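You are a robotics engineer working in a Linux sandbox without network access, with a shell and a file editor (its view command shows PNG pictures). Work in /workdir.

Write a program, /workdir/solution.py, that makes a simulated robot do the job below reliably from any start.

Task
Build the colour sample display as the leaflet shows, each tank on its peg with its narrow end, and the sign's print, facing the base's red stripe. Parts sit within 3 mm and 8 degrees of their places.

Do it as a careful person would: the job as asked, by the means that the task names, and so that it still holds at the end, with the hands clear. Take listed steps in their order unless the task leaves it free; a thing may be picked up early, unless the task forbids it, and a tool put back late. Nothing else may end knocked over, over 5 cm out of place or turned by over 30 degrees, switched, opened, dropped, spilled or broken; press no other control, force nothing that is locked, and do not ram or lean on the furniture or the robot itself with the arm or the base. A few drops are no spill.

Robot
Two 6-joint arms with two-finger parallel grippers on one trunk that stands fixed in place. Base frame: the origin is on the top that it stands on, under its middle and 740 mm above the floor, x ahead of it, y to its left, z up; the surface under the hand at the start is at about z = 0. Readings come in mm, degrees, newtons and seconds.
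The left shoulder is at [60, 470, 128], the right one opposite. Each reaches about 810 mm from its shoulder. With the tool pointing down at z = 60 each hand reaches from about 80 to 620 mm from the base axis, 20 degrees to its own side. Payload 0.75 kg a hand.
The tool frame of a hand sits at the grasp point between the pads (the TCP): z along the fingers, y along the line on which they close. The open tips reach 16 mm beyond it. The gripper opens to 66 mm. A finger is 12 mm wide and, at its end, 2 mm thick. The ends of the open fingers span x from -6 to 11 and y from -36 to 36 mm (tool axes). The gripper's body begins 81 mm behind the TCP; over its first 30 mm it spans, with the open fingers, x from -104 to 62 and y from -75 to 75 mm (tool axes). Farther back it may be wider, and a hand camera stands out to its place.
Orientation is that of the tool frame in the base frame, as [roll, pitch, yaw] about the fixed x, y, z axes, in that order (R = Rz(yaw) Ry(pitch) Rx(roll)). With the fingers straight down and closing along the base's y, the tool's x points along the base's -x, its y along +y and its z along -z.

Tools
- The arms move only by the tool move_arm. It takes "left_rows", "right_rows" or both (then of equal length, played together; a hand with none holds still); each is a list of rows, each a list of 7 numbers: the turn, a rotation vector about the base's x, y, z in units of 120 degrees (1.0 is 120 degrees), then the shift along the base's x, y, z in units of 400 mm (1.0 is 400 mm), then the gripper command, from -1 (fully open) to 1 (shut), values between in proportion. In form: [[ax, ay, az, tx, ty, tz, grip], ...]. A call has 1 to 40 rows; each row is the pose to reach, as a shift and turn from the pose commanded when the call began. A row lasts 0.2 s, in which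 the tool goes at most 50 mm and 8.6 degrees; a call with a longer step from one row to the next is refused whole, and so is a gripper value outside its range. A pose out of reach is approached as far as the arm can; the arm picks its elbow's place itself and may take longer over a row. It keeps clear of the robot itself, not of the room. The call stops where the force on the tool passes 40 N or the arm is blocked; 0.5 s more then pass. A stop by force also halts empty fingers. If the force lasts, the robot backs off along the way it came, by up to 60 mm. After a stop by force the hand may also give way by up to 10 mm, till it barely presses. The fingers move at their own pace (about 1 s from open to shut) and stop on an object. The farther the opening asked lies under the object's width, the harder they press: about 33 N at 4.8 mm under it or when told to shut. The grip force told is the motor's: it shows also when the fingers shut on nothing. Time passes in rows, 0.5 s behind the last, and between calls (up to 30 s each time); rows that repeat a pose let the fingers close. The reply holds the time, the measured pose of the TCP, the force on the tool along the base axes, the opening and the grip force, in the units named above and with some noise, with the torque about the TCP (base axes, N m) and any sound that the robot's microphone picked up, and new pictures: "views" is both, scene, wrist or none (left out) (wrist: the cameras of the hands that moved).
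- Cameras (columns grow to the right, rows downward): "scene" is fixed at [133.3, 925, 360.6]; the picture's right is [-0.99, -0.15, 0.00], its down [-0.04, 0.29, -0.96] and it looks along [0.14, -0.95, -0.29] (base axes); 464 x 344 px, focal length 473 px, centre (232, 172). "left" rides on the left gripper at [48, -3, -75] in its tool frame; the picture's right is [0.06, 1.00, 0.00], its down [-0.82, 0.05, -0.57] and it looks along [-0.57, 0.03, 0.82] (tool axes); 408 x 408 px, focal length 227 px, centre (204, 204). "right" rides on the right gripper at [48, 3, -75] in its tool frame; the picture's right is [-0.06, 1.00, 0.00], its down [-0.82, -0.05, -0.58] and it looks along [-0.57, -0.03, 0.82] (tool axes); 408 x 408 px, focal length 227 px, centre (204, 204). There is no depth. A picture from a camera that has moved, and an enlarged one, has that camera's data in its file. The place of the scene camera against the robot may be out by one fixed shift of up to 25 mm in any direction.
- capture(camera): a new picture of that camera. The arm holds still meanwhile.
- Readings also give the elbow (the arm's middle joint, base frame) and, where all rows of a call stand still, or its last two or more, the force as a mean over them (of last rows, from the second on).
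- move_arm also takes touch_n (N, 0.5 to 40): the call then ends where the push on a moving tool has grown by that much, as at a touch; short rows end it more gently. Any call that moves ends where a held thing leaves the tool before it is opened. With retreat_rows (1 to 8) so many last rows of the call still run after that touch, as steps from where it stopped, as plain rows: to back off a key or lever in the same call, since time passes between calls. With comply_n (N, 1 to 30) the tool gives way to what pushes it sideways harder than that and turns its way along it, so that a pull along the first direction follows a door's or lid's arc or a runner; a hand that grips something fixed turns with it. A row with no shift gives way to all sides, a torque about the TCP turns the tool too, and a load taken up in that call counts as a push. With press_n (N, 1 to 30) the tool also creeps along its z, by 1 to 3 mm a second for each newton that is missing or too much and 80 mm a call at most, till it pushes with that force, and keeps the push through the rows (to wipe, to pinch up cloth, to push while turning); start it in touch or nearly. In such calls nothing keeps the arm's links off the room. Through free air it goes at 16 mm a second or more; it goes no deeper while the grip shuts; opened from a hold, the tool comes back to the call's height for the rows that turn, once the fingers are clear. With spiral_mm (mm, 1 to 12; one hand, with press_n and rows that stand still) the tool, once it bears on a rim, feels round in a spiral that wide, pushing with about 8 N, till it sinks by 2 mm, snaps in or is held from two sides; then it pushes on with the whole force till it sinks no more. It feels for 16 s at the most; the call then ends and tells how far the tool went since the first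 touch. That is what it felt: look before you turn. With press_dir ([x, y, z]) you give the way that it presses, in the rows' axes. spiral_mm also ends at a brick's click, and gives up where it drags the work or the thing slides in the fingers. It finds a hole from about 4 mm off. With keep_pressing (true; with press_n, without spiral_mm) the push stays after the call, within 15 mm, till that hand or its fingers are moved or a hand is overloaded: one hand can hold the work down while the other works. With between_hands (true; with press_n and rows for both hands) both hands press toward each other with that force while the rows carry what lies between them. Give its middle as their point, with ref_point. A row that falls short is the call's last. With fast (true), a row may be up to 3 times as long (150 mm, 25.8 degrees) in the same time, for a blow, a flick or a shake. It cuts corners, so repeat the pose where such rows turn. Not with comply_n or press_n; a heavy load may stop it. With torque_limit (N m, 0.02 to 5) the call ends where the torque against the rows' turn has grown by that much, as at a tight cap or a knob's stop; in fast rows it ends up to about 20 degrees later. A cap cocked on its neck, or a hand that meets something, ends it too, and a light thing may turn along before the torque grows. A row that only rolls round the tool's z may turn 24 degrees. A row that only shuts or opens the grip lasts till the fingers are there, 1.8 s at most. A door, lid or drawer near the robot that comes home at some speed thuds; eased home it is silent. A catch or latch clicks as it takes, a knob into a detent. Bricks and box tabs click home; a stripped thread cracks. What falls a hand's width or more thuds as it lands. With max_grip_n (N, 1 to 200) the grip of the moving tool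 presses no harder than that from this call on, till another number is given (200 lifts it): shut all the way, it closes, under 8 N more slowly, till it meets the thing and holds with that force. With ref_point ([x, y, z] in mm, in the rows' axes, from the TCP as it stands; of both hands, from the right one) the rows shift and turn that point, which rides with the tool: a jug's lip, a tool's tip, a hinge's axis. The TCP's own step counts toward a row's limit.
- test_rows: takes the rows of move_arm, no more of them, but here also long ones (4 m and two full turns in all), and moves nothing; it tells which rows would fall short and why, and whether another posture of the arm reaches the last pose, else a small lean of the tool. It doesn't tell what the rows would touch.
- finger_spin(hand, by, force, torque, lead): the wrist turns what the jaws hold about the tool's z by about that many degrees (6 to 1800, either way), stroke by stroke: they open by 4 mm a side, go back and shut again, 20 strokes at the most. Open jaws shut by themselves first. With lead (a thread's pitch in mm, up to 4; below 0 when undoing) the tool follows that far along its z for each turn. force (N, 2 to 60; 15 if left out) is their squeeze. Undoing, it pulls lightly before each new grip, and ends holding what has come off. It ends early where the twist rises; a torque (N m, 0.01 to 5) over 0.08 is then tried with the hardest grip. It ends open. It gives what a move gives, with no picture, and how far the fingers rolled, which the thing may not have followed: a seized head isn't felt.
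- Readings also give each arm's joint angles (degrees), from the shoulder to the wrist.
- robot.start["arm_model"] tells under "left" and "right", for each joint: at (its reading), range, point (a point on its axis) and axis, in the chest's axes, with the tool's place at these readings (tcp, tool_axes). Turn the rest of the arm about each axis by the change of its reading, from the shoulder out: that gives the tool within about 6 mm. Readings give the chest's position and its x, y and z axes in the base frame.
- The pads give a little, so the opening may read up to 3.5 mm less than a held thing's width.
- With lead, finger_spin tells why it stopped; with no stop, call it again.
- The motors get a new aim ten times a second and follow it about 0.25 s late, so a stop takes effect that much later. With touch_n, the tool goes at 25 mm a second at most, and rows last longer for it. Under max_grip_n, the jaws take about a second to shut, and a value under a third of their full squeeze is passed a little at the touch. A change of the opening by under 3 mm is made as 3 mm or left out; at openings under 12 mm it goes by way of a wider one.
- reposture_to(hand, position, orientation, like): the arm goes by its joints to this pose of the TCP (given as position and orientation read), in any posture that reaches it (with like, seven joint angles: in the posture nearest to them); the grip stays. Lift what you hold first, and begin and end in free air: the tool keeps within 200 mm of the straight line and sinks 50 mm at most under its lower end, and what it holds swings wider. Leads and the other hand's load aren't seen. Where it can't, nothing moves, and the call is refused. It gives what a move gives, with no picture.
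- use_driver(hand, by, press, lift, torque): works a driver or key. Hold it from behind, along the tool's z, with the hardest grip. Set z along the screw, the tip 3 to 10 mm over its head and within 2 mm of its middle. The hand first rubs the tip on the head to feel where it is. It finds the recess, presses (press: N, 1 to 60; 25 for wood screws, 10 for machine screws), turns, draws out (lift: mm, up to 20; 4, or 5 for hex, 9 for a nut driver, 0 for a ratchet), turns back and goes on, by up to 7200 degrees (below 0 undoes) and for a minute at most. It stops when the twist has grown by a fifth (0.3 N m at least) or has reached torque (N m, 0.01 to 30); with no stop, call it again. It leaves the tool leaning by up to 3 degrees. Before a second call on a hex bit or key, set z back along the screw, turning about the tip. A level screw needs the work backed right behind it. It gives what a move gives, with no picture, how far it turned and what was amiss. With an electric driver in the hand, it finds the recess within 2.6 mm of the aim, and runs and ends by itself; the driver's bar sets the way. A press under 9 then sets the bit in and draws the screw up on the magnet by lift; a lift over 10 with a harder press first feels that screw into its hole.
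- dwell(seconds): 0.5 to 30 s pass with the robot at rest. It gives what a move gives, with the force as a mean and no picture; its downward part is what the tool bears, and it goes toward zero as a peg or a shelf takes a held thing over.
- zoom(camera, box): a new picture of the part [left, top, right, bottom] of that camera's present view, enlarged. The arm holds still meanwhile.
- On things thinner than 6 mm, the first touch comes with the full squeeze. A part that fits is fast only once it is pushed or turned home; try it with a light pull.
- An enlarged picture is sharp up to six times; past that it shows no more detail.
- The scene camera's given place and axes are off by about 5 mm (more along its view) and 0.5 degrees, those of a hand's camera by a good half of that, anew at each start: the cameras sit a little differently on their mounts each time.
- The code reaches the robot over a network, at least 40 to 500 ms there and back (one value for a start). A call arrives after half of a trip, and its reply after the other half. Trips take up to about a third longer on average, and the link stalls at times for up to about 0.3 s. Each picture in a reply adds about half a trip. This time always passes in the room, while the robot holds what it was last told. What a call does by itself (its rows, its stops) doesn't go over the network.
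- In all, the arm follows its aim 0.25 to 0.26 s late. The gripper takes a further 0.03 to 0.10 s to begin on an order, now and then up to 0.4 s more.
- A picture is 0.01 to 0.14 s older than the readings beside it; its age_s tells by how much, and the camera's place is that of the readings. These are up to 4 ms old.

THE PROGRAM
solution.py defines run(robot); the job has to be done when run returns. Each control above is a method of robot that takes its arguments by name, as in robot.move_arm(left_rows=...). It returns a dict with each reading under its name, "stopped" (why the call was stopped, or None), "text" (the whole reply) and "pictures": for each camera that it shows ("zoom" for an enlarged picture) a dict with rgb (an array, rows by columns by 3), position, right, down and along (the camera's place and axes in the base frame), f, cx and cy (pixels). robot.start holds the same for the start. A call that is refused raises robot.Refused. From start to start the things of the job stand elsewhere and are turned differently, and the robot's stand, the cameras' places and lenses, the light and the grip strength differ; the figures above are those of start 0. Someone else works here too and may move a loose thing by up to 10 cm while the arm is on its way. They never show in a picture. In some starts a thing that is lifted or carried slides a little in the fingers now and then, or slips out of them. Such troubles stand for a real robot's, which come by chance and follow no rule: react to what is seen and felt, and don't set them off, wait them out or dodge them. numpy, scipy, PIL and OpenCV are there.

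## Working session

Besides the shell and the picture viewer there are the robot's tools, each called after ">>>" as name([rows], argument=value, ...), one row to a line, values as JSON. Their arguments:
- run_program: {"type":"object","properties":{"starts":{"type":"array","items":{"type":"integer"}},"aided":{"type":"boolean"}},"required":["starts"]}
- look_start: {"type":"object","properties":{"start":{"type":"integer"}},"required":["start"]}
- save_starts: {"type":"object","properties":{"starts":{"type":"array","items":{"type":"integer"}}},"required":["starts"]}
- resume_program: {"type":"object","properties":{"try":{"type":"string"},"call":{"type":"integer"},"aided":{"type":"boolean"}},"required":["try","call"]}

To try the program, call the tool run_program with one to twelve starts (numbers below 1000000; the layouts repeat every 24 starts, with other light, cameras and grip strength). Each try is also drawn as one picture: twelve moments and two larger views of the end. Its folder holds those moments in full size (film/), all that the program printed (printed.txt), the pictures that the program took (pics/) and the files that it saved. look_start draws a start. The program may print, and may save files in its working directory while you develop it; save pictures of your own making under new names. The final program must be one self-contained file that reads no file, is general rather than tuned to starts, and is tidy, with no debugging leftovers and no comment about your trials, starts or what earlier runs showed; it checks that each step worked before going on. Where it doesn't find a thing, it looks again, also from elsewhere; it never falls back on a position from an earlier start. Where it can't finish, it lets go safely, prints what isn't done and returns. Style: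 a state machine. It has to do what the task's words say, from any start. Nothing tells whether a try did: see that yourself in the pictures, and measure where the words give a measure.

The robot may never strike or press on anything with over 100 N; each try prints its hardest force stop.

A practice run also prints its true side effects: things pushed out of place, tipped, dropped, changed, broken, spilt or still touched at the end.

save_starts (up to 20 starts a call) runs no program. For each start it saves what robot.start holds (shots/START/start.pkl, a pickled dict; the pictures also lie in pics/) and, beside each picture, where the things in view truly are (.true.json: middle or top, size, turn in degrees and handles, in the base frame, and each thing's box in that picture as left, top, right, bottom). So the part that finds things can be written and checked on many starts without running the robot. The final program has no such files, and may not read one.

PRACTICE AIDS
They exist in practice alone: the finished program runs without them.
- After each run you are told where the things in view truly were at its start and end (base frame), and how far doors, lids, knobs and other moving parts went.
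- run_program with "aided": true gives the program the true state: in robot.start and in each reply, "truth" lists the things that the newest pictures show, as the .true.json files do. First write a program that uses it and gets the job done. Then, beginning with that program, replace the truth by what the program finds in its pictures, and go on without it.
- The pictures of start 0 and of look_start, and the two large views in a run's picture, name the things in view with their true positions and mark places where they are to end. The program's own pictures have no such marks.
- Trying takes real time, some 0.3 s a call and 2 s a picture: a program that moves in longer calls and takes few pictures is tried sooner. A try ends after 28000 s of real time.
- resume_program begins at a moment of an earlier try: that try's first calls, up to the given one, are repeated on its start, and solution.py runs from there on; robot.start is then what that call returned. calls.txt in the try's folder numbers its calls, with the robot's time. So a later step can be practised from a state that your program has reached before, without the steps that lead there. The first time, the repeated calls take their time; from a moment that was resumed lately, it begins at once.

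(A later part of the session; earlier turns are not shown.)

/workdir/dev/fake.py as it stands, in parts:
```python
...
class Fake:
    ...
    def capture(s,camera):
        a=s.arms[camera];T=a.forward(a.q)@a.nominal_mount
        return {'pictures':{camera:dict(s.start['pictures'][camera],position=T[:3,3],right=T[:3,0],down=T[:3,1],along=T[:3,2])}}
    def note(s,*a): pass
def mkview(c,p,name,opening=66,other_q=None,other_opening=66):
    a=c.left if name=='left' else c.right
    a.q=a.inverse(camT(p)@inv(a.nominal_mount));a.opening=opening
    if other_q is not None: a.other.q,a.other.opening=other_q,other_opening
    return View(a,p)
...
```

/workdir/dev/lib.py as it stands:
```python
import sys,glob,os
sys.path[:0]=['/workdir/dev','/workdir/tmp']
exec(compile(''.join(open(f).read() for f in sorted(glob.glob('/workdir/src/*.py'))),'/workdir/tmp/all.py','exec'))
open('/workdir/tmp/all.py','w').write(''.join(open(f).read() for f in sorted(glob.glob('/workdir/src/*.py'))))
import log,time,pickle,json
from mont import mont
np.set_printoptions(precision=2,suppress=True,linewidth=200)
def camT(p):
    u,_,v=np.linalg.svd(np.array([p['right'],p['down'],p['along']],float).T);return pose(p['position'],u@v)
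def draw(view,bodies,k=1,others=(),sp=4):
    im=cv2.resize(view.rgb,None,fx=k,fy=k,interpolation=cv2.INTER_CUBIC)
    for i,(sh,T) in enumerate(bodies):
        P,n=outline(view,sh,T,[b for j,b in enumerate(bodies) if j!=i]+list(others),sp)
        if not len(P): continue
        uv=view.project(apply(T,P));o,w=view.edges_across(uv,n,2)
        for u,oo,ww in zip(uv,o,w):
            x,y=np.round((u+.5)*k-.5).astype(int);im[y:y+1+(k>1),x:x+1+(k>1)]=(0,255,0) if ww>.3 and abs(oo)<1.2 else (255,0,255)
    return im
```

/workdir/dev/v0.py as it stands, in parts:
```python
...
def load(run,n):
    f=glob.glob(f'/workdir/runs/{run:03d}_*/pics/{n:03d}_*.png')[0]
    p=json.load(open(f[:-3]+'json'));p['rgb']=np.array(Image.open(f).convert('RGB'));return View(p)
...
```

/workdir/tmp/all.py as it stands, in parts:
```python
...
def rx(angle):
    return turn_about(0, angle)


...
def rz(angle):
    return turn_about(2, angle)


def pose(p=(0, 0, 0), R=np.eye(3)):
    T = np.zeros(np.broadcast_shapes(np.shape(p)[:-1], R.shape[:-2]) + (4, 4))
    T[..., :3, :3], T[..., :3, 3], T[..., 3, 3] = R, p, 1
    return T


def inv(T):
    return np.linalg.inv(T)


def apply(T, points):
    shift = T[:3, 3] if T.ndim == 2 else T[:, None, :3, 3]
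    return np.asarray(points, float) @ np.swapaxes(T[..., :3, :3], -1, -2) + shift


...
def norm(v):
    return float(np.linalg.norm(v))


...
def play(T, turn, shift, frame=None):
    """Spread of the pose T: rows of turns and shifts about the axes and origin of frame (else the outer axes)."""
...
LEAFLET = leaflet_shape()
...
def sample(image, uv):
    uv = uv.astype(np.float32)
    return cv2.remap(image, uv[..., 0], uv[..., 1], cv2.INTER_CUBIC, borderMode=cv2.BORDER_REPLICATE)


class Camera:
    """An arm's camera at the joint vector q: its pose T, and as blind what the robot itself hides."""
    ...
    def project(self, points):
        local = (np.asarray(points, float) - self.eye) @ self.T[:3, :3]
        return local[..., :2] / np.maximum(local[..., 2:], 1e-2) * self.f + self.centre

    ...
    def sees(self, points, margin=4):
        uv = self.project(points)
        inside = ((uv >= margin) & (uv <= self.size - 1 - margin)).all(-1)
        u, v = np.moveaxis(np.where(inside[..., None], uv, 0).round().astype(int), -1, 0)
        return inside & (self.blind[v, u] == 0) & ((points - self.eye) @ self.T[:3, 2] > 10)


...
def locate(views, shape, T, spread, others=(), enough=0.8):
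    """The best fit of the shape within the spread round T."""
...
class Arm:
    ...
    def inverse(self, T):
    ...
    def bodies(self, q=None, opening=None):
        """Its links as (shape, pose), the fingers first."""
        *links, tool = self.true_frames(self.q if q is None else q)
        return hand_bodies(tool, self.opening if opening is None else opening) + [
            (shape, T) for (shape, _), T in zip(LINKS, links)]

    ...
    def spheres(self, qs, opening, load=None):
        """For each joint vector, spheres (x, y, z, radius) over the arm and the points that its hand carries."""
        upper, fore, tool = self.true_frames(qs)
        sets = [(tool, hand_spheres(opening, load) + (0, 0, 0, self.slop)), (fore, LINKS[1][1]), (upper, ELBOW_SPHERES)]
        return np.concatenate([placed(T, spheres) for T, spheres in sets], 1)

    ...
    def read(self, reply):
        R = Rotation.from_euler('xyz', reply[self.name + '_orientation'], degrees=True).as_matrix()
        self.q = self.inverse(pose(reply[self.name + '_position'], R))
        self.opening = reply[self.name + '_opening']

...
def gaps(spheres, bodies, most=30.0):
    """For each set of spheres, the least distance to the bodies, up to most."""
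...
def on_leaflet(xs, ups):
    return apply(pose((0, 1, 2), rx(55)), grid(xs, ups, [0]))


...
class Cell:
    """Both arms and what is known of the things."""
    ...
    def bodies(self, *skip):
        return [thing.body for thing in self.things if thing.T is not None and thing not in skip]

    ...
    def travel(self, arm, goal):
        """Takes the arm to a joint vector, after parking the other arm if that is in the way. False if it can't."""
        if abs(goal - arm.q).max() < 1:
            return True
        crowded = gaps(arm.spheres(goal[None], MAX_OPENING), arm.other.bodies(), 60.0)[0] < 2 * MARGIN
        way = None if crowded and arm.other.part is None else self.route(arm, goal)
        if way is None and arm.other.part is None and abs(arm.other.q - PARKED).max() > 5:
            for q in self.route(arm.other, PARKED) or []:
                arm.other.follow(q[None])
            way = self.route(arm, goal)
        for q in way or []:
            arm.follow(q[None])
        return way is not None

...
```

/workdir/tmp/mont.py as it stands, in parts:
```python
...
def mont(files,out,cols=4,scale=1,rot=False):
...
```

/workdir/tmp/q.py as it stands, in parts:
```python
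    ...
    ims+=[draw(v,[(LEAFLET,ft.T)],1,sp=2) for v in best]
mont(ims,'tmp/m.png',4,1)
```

>>> run_program(starts=[0])

```text
start 0: the program ran to its end; ended at 62 s after 289 calls; force stops 0; side effects: none; picture: runs/013_start0/film.png
truly, at the start (base frame, mm): black display base middle [227.0, 12.0, 10.0], turned -170.0 degrees; stepped side panel middle [333.0, 395.0, 64.0], turned -98.0 degrees; stepped side panel middle [339.0, 440.0, 64.0], turned -98.0 degrees; pegged shelf middle [261.0, 238.0, 20.0], turned 4.0 degrees; pegged shelf middle [279.0, -164.0, 23.0], turned 9.0 degrees; red sample tank middle [427.0, -39.0, 13.0], turned -91.0 degrees; orange sample tank middle [364.0, -290.0, 13.0], turned 129.0 degrees; yellow sample tank middle [571.0, -222.0, 13.0], turned -38.0 degrees; green sample tank middle [208.0, -266.0, 13.0], turned -85.0 degrees; blue sample tank middle [123.0, -280.0, 13.0], turned 34.0 degrees; purple sample tank middle [284.0, -338.0, 13.0], turned -86.0 degrees; black sample tank middle [418.0, -428.0, 13.0], turned 107.0 degrees; white sample tank middle [457.0, -351.0, 13.0], turned -11.0 degrees; teal header sign middle [317.0, 352.0, 40.0], turned -8.0 degrees; shelf rest middle [279.0, -164.0, 8.0], turned 9.0 degrees; shelf rest middle [377.0, 231.0, 8.0], turned -19.0 degrees
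truly, at the end (base frame, mm): black display base middle [227.0, 12.0, 10.0], turned -170.0 degrees; stepped side panel middle [333.0, 395.0, 64.0], turned -98.0 degrees; stepped side panel middle [339.0, 440.0, 64.0], turned -98.0 degrees; pegged shelf middle [261.0, 238.0, 20.0], turned 4.0 degrees; pegged shelf middle [279.0, -164.0, 23.0], turned 9.0 degrees; red sample tank middle [427.0, -39.0, 13.0], turned -91.0 degrees; orange sample tank middle [364.0, -290.0, 13.0], turned 129.0 degrees; green sample tank middle [208.0, -266.0, 13.0], turned -85.0 degrees; blue sample tank middle [123.0, -280.0, 13.0], turned 34.0 degrees; purple sample tank middle [284.0, -338.0, 13.0], turned -86.0 degrees; black sample tank middle [418.0, -428.0, 13.0], turned 107.0 degrees; white sample tank middle [457.0, -351.0, 13.0], turned -11.0 degrees; teal header sign middle [317.0, 352.0, 40.0], turned -8.0 degrees; sample display leaflet middle [607.0, 50.0, 133.0], turned -93.0 degrees; shelf rest middle [279.0, -164.0, 8.0], turned 9.0 degrees; shelf rest middle [377.0, 231.0, 8.0], turned -19.0 degrees
```

```bash
cd /workdir && cat > dev/p1.py <<'E'
from fake import *
import collections,re
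L=log.read('13');P=[k for n,k,r in L if n=='note' and k[0]=='probe'];st=[k for n,k,r in L if n=='note' and k[0]=='state'][0]
print(collections.Counter(re.sub(r'[-\d.]+','#',p[4])[:230] for p in P).most_common(8))
bad=np.array(['other arm' in p[4] for p in P]);g=np.array([p[3] for p in P])
for a in range(0,80,8): m=(g>=a)&(g<a+8);print(a,m.sum(),bad[m].sum())
E
python3 dev/p1.py
```

```text
[('every row is in reach', 252), ('right hand would fall short: row #, # (row #: joint # at its end (# is at the shoulder); short by # mm and # degrees; another posture of the arm reaches the last pose)', 35)]
0 47 0
8 35 0
16 31 0
24 36 0
32 31 0
40 23 0
48 34 0
56 21 0
64 16 0
72 13 0
```

```bash
cd /workdir && grep -rl "other arm" runs/*/printed.txt runs/*/calls.txt 2>/dev/null | head; python3 - <<'E'
import sys,glob,pickle
sys.path[:0]=['dev']
for d in sorted(glob.glob('runs/*/log.pkl')):
    f=open(d,'rb');n=0
    while True:
        try: name,k,r=pickle.load(f)
        except Exception: break
        t=r.get('text','') if isinstance(r,dict) else ''
        if 'other arm' in t and n<2:
            n+=1;print(d,name,[l[:260] for l in t.split('\n') if 'other arm' in l or '_position' in l or '_orientation' in l])
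E
```

```text
runs/010_start0/log.pkl move_arm ['left_position: [291.4, 9.8, 192.5]', 'left_orientation: [175.8, -2.3, -179.3]', 'right_position: [363.3, -150.9, 216.8]', 'right_orientation: [-179.2, -14.5, -67.4]', 'right hand out of reach, approached as far as the arm can: row 1 (row 1: the arm would meet the other arm; short by 4.0 mm and 1.0 degrees)']
runs/010_start0/log.pkl move_arm ['left_position: [291.5, 9.9, 192.1]', 'left_orientation: [175.7, -2.3, -179.3]', 'right_position: [363.3, -151.0, 216.4]', 'right_orientation: [-179.3, -14.5, -67.4]', 'right hand out of reach, approached as far as the arm can: row 1 (row 1: the arm would meet the other arm; short by 11.0 mm and 1.0 degrees)']
runs/010_start1/log.pkl move_arm ['left_position: [356.5, 33.5, 199.5]', 'left_orientation: [176.6, -1.5, -179.8]', 'right_position: [369.1, -116.0, 228.1]', 'right_orientation: [-179.8, -8.4, -29.0]', 'stopped in row 22 (right hand): the arm was blocked (hand on the other arm); the commanded pose is now the measured one']
runs/010_start1/log.pkl move_arm ['left_position: [355.1, 41.2, 188.1]', 'left_orientation: [173.1, -3.3, -179.8]', 'right_position: [363.8, -103.3, 207.5]', 'right_orientation: [-177.7, -7.5, -27.3]', 'stopped in row 3 (right hand): the arm was blocked (hand on the other arm); the commanded pose is now the measured one']
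runs/010_start2/log.pkl move_arm ['left_position: [287.2, 4.1, 210.7]', 'left_orientation: [178.8, -0.6, 179.5]', 'right_position: [293.7, -129.2, 244.3]', 'right_orientation: [-179.8, -3.2, -114.2]', 'right hand out of reach, approached as far as the arm can: row 1 (row 1: the arm would meet the other arm; short by 9.0 mm and 1.0 degrees)']
runs/010_start2/log.pkl move_arm ['left_position: [287.2, 4.1, 210.7]', 'left_orientation: [178.8, -0.6, 179.5]', 'right_position: [293.8, -129.1, 244.0]', 'right_orientation: [-179.8, -3.2, -114.2]', 'right hand out of reach, approached as far as the arm can: row 1 (row 1: the arm would meet the other arm; short by 7.0 mm and 0.0 degrees)']
runs/010_start3/log.pkl move_arm ['left_position: [358.9, 38.4, 203.2]', 'left_orientation: [177.0, -1.0, -179.1]', 'right_position: [369.3, -72.0, 205.1]', 'right_orientation: [-180.0, 8.0, -127.9]', 'right hand out of reach, approached as far as the arm can: row 1 (row 1: the arm would meet the other arm; short by 7.0 mm and 1.0 degrees)']
runs/010_start3/log.pkl move_arm ['left_position: [359.0, 38.5, 202.9]', 'left_orientation: [177.0, -1.1, -179.1]', 'right_position: [369.4, -72.0, 204.8]', 'right_orientation: [-180.0, 8.0, -127.9]', 'right hand out of reach, approached as far as the arm can: row 1 (row 1: the arm would meet the other arm; short by 7.0 mm and 1.0 degrees)']
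runs/010_start5/log.pkl move_arm ['left_position: [369.5, 45.9, 212.6]', 'left_orientation: [177.7, 1.1, -168.9]', 'right_position: [359.2, -108.4, 226.9]', 'right_orientation: [-176.5, 1.6, -170.3]', 'stopped in row 9 (left hand): the arm was blocked (hand on the other arm); the commanded pose is now the measured one']
runs/010_start5/log.pkl move_arm ['left_position: [365.8, 45.2, 203.5]', 'left_orientation: [176.1, 0.4, -169.2]', 'right_position: [399.5, -95.0, 148.1]', 'right_orientation: [180.0, 5.2, 176.9]', 'right hand out of reach, approached as far as the arm can: row 2 (row 2: the arm would meet the other arm; short by 6.0 mm and 1.0 degrees)']
```

```bash
cd /workdir && cat > dev/p2.py <<'E'
from fake import *
for s in (0,1,2,3,5):
    L=log.read(f'10_{s}');f=Fake(s);c=Cell(f)
    for n,k,r in L:
        if 'other arm' in r.get('text',''):
            for a in c.arms: a.read(r);a.slop=0
            sp=c.right.spheres(c.right.q[None],c.right.opening)
            print(s,'blocked' in r['text'],[gaps(sp,[b],100.)[0].round(1) for b in c.left.bodies()],c.left.opening,c.right.opening)
L=log.read('13');P=[k for n,k,r in L if n=='note' and k[0]=='probe']
print([p[4][:200] for p in P if p[3]<4][:5])
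E
python3 dev/p2.py
```

```text
0 False [np.float64(15.1), np.float64(47.7), np.float64(-23.5), np.float64(100.0), np.float64(24.2)] 65.9 65.9
0 False [np.float64(15.2), np.float64(47.7), np.float64(-23.6), np.float64(100.0), np.float64(24.1)] 65.9 65.9
0 False [np.float64(15.3), np.float64(47.8), np.float64(-23.5), np.float64(100.0), np.float64(24.1)] 65.9 65.9
0 False [np.float64(15.0), np.float64(47.7), np.float64(-23.6), np.float64(100.0), np.float64(24.2)] 65.9 65.9
0 False [np.float64(15.4), np.float64(47.8), np.float64(-23.5), np.float64(100.0), np.float64(23.7)] 65.9 65.9
0 False [np.float64(15.4), np.float64(47.9), np.float64(-23.4), np.float64(100.0), np.float64(23.7)] 65.9 65.9
0 False [np.float64(15.2), np.float64(47.8), np.float64(-23.4), np.float64(100.0), np.float64(23.7)] 65.9 65.9
0 False [np.float64(15.3), np.float64(47.7), np.float64(-23.5), np.float64(100.0), np.float64(23.7)] 65.9 65.9
0 False [np.float64(15.2), np.float64(47.7), np.float64(-23.6), np.float64(100.0), np.float64(23.7)] 65.9 65.9
0 False [np.float64(15.3), np.float64(47.6), np.float64(-23.6), np.float64(100.0), np.float64(23.7)] 65.9 65.9
0 False [np.float64(15.3), np.float64(47.6), np.float64(-23.6), np.float64(100.0), np.float64(23.6)] 65.9 65.9
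0 False [np.float64(15.0), np.float64(47.9), np.float64(-23.3), np.float64(100.0), np.float64(23.8)] 65.9 65.9
0 False [np.float64(16.1), np.float64(47.0), np.float64(-24.3), np.float64(100.0), np.float64(23.7)] 65.9 65.9
0 False [np.float64(47.1), np.float64(72.4), np.float64(-1.4), np.float64(100.0), np.float64(15.0)] 65.9 65.9
0 False [np.float64(48.0), np.float64(72.3), np.float64(-1.6), np.float64(100.0), np.float64(15.3)] 65.9 65.9
0 False [np.float64(48.0), np.float64(72.2), np.float64(-1.7), np.float64(100.0), np.float64(15.1)] 65.9 65.9
0 False [np.float64(47.8), np.float64(72.2), np.float64(-1.7), np.float64(100.0), np.float64(15.1)] 65.9 65.9
0 False [np.float64(47.9), np.float64(72.1), np.float64(-1.8), np.float64(100.0), np.float64(15.1)] 65.9 65.9
0 False [np.float64(47.8), np.float64(72.1), np.float64(-1.8), np.float64(100.0), np.float64(15.1)] 65.9 65.9
0 False [np.float64(47.8), np.float64(72.1), np.float64(-1.8), np.float64(100.0), np.float64(15.1)] 65.9 65.9
0 False [np.float64(47.8), np.float64(71.9), np.float64(-2.0), np.float64(100.0), np.float64(14.8)] 65.9 65.9
0 False [np.float64(47.7), np.float64(72.2), np.float64(-1.7), np.float64(100.0), np.float64(15.3)] 65.9 65.9
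0 False [np.float64(47.7), np.float64(72.2), np.float64(-1.7), np.float64(100.0), np.float64(15.3)] 65.9 65.9
0 False [np.float64(47.5), np.float64(72.1), np.float64(-1.8), np.float64(100.0), np.float64(15.1)] 65.9 65.9
0 False [np.float64(47.5), np.float64(72.5), np.float64(-1.4), np.float64(100.0), np.float64(15.6)] 65.9 65.9
0 False [np.float64(47.4), np.float64(72.4), np.float64(-1.5), np.float64(100.0), np.float64(15.5)] 65.9 65.9
0 False [np.float64(47.4), np.float64(72.4), np.float64(-1.5), np.float64(100.0), np.float64(15.5)] 65.9 65.9
0 False [np.float64(47.5), np.float64(72.6), np.float64(-1.3), np.float64(100.0), np.float64(15.6)] 65.9 65.9
0 False [np.float64(47.4), np.float64(72.6), np.float64(-1.3), np.float64(100.0), np.float64(15.5)] 65.9 65.9
0 False [np.float64(47.5), np.float64(72.4), np.float64(-1.5), np.float64(100.0), np.float64(15.3)] 65.9 65.9
0 False [np.float64(39.7), np.float64(64.1), np.float64(-9.2), np.float64(100.0), np.float64(12.8)] 65.9 65.9
0 False [np.float64(39.6), np.float64(64.0), np.float64(-9.3), np.float64(100.0), np.float64(12.7)] 65.9 65.9
1 True [np.float64(12.1), np.float64(96.9), np.float64(-4.3), np.float64(100.0), np.float64(36.8)] 66.1 66.1
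1 True [np.float64(6.4), np.float64(88.0), np.float64(-11.5), np.float64(100.0), np.float64(21.5)] 66.1 65.8
1 True [np.float64(6.8), np.float64(86.5), np.float64(-11.2), np.float64(100.0), np.float64(18.1)] 66.1 66.1
1 True [np.float64(6.3), np.float64(85.7), np.float64(-11.1), np.float64(100.0), np.float64(13.8)] 66.1 65.8
1 True [np.float64(6.9), np.float64(85.0), np.float64(-10.7), np.float64(100.0), np.float64(10.3)] 66.1 66.1
1 True [np.float64(7.5), np.float64(84.7), np.float64(-10.3), np.float64(100.0), np.float64(8.9)] 66.1 65.8
1 True [np.float64(8.3), np.float64(83.1), np.float64(-10.7), np.float64(100.0), np.float64(9.5)] 66.1 65.8
1 True [np.float64(9.5), np.float64(82.0), np.float64(-10.8), np.float64(100.0), np.float64(10.7)] 66.1 65.5
1 True [np.float64(9.6), np.float64(81.2), np.float64(-7.3), np.float64(100.0), np.float64(14.9)] 66.1 65.8
1 False [np.float64(49.9), np.float64(49.9), np.float64(-7.3), np.float64(100.0), np.float64(-14.5)] 66.1 66.1
1 False [np.float64(50.1), np.float64(50.1), np.float64(-7.8), np.float64(100.0), np.float64(-15.0)] 66.1 66.1
2 False [np.float64(18.7), np.float64(47.1), np.float64(-20.7), np.float64(100.0), np.float64(3.9)] 66.0 66.0
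2 False [np.float64(18.5), np.float64(47.0), np.float64(-20.6), np.float64(100.0), np.float64(3.7)] 66.0 66.0
2 False [np.float64(17.9), np.float64(46.6), np.float64(-20.3), np.float64(100.0), np.float64(3.1)] 66.0 66.0
2 False [np.float64(18.0), np.float64(46.7), np.float64(-20.3), np.float64(100.0), np.float64(3.1)] 66.0 66.0
2 False [np.float64(18.0), np.float64(46.7), np.float64(-20.3), np.float64(100.0), np.float64(3.1)] 66.0 66.0
2 False [np.float64(18.1), np.float64(46.8), np.float64(-20.3), np.float64(100.0), np.float64(3.2)] 66.0 66.0
2 False [np.float64(18.1), np.float64(46.8), np.float64(-20.3), np.float64(100.0), np.float64(3.1)] 66.0 66.0
2 False [np.float64(18.2), np.float64(46.8), np.float64(-20.3), np.float64(100.0), np.float64(3.1)] 66.0 66.0
2 False [np.float64(18.2), np.float64(46.9), np.float64(-20.1), np.float64(100.0), np.float64(3.2)] 66.0 66.0
2 False [np.float64(18.3), np.float64(47.0), np.float64(-20.1), np.float64(100.0), np.float64(3.3)] 66.0 66.0
2 False [np.float64(18.3), np.float64(47.0), np.float64(-20.0), np.float64(100.0), np.float64(3.3)] 66.0 66.0
2 False [np.float64(18.3), np.float64(47.0), np.float64(-20.0), np.float64(100.0), np.float64(3.3)] 66.0 66.0
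2 False [np.float64(18.4), np.float64(47.1), np.float64(-20.0), np.float64(100.0), np.float64(3.4)] 66.0 66.0
2 False [np.float64(18.4), np.float64(47.1), np.float64(-20.0), np.float64(100.0), np.float64(3.4)] 66.0 66.0
2 False [np.float64(18.1), np.float64(46.8), np.float64(-20.1), np.float64(100.0), np.float64(3.0)] 66.0 66.0
2 False [np.float64(18.1), np.float64(46.7), np.float64(-20.2), np.float64(100.0), np.float64(2.9)] 66.0 66.0
2 False [np.float64(2.1), np.float64(51.8), np.float64(-12.2), np.float64(100.0), np.float64(18.6)] 66.0 65.0
2 False [np.float64(2.1), np.float64(51.7), np.float64(-12.2), np.float64(100.0), np.float64(18.6)] 66.0 65.0
3 False [np.float64(-2.7), np.float64(53.8), np.float64(-13.4), np.float64(100.0), np.float64(17.9)] 65.8 66.1
3 False [np.float64(-2.6), np.float64(53.9), np.float64(-13.3), np.float64(100.0), np.float64(17.9)] 65.8 66.1
3 False [np.float64(-2.7), np.float64(53.6), np.float64(-13.7), np.float64(100.0), np.float64(18.0)] 65.8 66.1
3 False [np.float64(-2.9), np.float64(53.7), np.float64(-13.6), np.float64(100.0), np.float64(17.9)] 65.8 66.1
3 False [np.float64(-2.9), np.float64(54.0), np.float64(-13.3), np.float64(100.0), np.float64(17.9)] 65.8 66.1
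3 False [np.float64(-2.8), np.float64(53.9), np.float64(-13.5), np.float64(100.0), np.float64(18.1)] 66.1 66.1
3 False [np.float64(-2.9), np.float64(53.9), np.float64(-13.6), np.float64(100.0), np.float64(18.2)] 66.1 66.1
3 False [np.float64(-3.0), np.float64(54.0), np.float64(-13.5), np.float64(100.0), np.float64(18.3)] 66.1 66.1
3 False [np.float64(-3.0), np.float64(54.7), np.float64(-12.8), np.float64(100.0), np.float64(18.3)] 66.1 66.1
3 False [np.float64(-3.0), np.float64(54.4), np.float64(-13.0), np.float64(100.0), np.float64(18.3)] 66.1 66.1
3 False [np.float64(-2.9), np.float64(54.4), np.float64(-13.0), np.float64(100.0), np.float64(18.2)] 66.1 66.1
3 False [np.float64(-3.0), np.float64(54.2), np.float64(-13.2), np.float64(100.0), np.float64(18.3)] 66.1 66.1
3 False [np.float64(-3.0), np.float64(54.0), np.float64(-13.4), np.float64(100.0), np.float64(18.5)] 66.1 66.1
3 False [np.float64(-3.1), np.float64(54.0), np.float64(-13.4), np.float64(100.0), np.float64(18.5)] 66.1 66.1
3 False [np.float64(35.7), np.float64(69.5), np.float64(-3.1), np.float64(100.0), np.float64(2.7)] 66.1 66.1
3 True [np.float64(22.6), np.float64(47.4), np.float64(-24.3), np.float64(100.0), np.float64(15.8)] 66.1 66.1
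3 False [np.float64(23.4), np.float64(47.7), np.float64(-24.1), np.float64(100.0), np.float64(16.2)] 66.1 66.1
5 True [np.float64(10.9), np.float64(94.9), np.float64(-7.2), np.float64(100.0), np.float64(41.7)] 66.0 66.0
5 False [np.float64(-2.5), np.float64(90.4), np.float64(13.5), np.float64(100.0), np.float64(45.2)] 64.8 66.0
5 False [np.float64(-3.1), np.float64(89.9), np.float64(13.3), np.float64(100.0), np.float64(45.2)] 64.8 66.0
5 False [np.float64(-3.3), np.float64(89.9), np.float64(13.5), np.float64(100.0), np.float64(45.3)] 65.0 66.0
5 False [np.float64(-3.0), np.float64(90.0), np.float64(14.2), np.float64(100.0), np.float64(45.9)] 65.0 66.0
5 False [np.float64(-3.1), np.float64(89.9), np.float64(14.3), np.float64(100.0), np.float64(46.0)] 65.0 66.0
5 True [np.float64(-2.2), np.float64(93.3), np.float64(9.4), np.float64(100.0), np.float64(46.0)] 66.0 66.0
5 True [np.float64(-1.4), np.float64(84.6), np.float64(-3.4), np.float64(100.0), np.float64(54.9)] 66.0 66.0
5 True [np.float64(-4.3), np.float64(67.6), np.float64(-11.9), np.float64(100.0), np.float64(55.6)] 66.0 66.0
5 True [np.float64(-10.4), np.float64(56.2), np.float64(-9.9), np.float64(100.0), np.float64(48.9)] 66.0 66.0
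5 True [np.float64(-10.3), np.float64(48.5), np.float64(-13.7), np.float64(100.0), np.float64(43.6)] 66.0 66.0
5 True [np.float64(-8.1), np.float64(36.9), np.float64(-12.3), np.float64(100.0), np.float64(35.9)] 66.0 66.0
5 False [np.float64(-8.3), np.float64(36.3), np.float64(-11.6), np.float64(100.0), np.float64(34.3)] 66.0 66.0
5 False [np.float64(-8.5), np.float64(36.1), np.float64(-11.5), np.float64(100.0), np.float64(34.1)] 66.0 66.0
5 False [np.float64(-8.6), np.float64(36.1), np.float64(-11.5), np.float64(100.0), np.float64(34.1)] 66.0 66.0
5 False [np.float64(-8.5), np.float64(35.8), np.float64(-11.5), np.float64(100.0), np.float64(33.5)] 66.0 66.0
5 True [np.float64(-6.9), np.float64(32.9), np.float64(-12.5), np.float64(100.0), np.float64(38.3)] 66.0 66.0
5 False [np.float64(0.2), np.float64(66.6), np.float64(-7.7), np.float64(100.0), np.float64(14.7)] 66.0 66.0
5 False [np.float64(0.2), np.float64(66.5), np.float64(-7.8), np.float64(100.0), np.float64(14.5)] 66.0 66.0
5 False [np.float64(0.2), np.float64(66.5), np.float64(-7.8), np.float64(100.0), np.float64(14.5)] 66.0 66.0
5 False [np.float64(0.1), np.float64(66.6), np.float64(-7.7), np.float64(100.0), np.float64(14.6)] 66.0 66.0
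5 False [np.float64(0.2), np.float64(66.7), np.float64(-7.6), np.float64(100.0), np.float64(14.6)] 66.0 66.0
5 False [np.float64(0.0), np.float64(66.7), np.float64(-7.6), np.float64(100.0), np.float64(14.6)] 66.0 66.0
5 False [np.float64(0.1), np.float64(66.8), np.float64(-7.5), np.float64(100.0), np.float64(14.7)] 66.0 66.0
5 False [np.float64(0.1), np.float64(67.1), np.float64(-7.2), np.float64(100.0), np.float64(15.1)] 66.0 66.0
5 False [np.float64(0.2), np.float64(67.2), np.float64(-7.1), np.float64(100.0), np.float64(15.2)] 66.0 66.0
5 False [np.float64(0.1), np.float64(67.2), np.float64(-7.1), np.float64(100.0), np.float64(15.2)] 66.0 66.0
5 False [np.float64(4.8), np.float64(70.4), np.float64(-5.3), np.float64(100.0), np.float64(13.7)] 66.0 66.0
5 False [np.float64(5.0), np.float64(70.6), np.float64(-5.2), np.float64(100.0), np.float64(14.0)] 66.0 66.0
5 False [np.float64(4.9), np.float64(70.6), np.float64(-5.2), np.float64(100.0), np.float64(13.8)] 66.0 66.0
5 False [np.float64(4.9), np.float64(70.6), np.float64(-5.2), np.float64(100.0), np.float64(13.8)] 66.0 66.0
5 False [np.float64(4.9), np.float64(70.7), np.float64(-5.1), np.float64(100.0), np.float64(13.8)] 66.0 66.0
5 False [np.float64(5.1), np.float64(70.6), np.float64(-4.9), np.float64(100.0), np.float64(13.8)] 66.0 66.0
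5 False [np.float64(4.9), np.float64(70.2), np.float64(-5.1), np.float64(100.0), np.float64(13.5)] 66.0 66.0
['every row is in reach', 'every row is in reach', 'right hand would fall short: row 1, 2 (row 1: joint 6 at its end (1 is at the shoulder); short by 49.0 mm and 46.0 degrees; another posture of the arm reaches the last pose)', 'every row is in reach', 'every row is in reach']
```

```bash
cd /workdir && cat > dev/l1.py <<'E'
from fake import *
out=[]
for s in range(24):
    L=log.read(f'{11 if s<12 else 12}_{s}');best=None
    f=Fake(s);c=Cell(f)
    tr=[t for n,k,r in L for t in ((r.get('truth') or {}).get('things',[]) if isinstance(r.get('truth'),dict) else (r.get('truth') or [])) if 'leaflet' in t['name']]
    t=tr[0];T=pose((t['centre'][0],t['centre'][1],0),rz(t['yaw']))@pose((0,-95,0))
    C=apply(T,on_leaflet((-210,210),(0,320)))
    cand=[]
    for n,k,r in L:
        for cam,p in r.get('pictures',{}).items():
            if cam not in('left','right') or p['file'] is None: continue
            v=mkview(c,p,cam,66 if s>=12 else 0) if 0 else None
            a=c.left if cam=='left' else c.right;q=a.inverse(camT(p)@inv(a.nominal_mount));a.opening=66 if s>=12 else 0
            K=Camera(a,q);P=apply(T,np.vstack([on_leaflet(range(40,200,20),(150,200,250)),on_leaflet(range(-200,-60,20),(30,80,130))]))
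            w=K.eye-P.mean(0);nrm=T[:3,:3]@rx(55)@Z
            cand.append((K.sees(P,10).mean()**3*(w@nrm)/norm(w)**2,cam,p))
    _,cam,p=max(cand,key=lambda x:x[0]);v=mkview(c,p,cam,66 if s>=12 else 0)
    ft=locate([v],LEAFLET,T,play(T,3,20));T=ft.T
    xs,us=np.meshgrid(np.arange(-215,215,1.15),np.arange(300,-5,-1.15))
    P=apply(T@pose((0,1,2),rx(55)),np.c_[xs.ravel(),us.ravel(),0*xs.ravel()]);uv=v.project(P).reshape(xs.shape+(2,))
    im=np.clip(sample(v.rgb,uv)*(215/np.percentile(sample(v.rgb,uv),80)),0,255).astype(np.uint8).copy();cv2.putText(im,str(s),(3,16),0,.6,(255,0,0),2);out.append(im)
mont(out,'tmp/m.png',5)
E
python3 dev/l1.py
```

```text
Traceback (most recent call last):
  File "/workdir/dev/l1.py", line 7, in <module>
    t=tr[0];T=pose((t['centre'][0],t['centre'][1],0),rz(t['yaw']))@pose((0,-95,0))
      ~~^^^
IndexError: list index out of range
```

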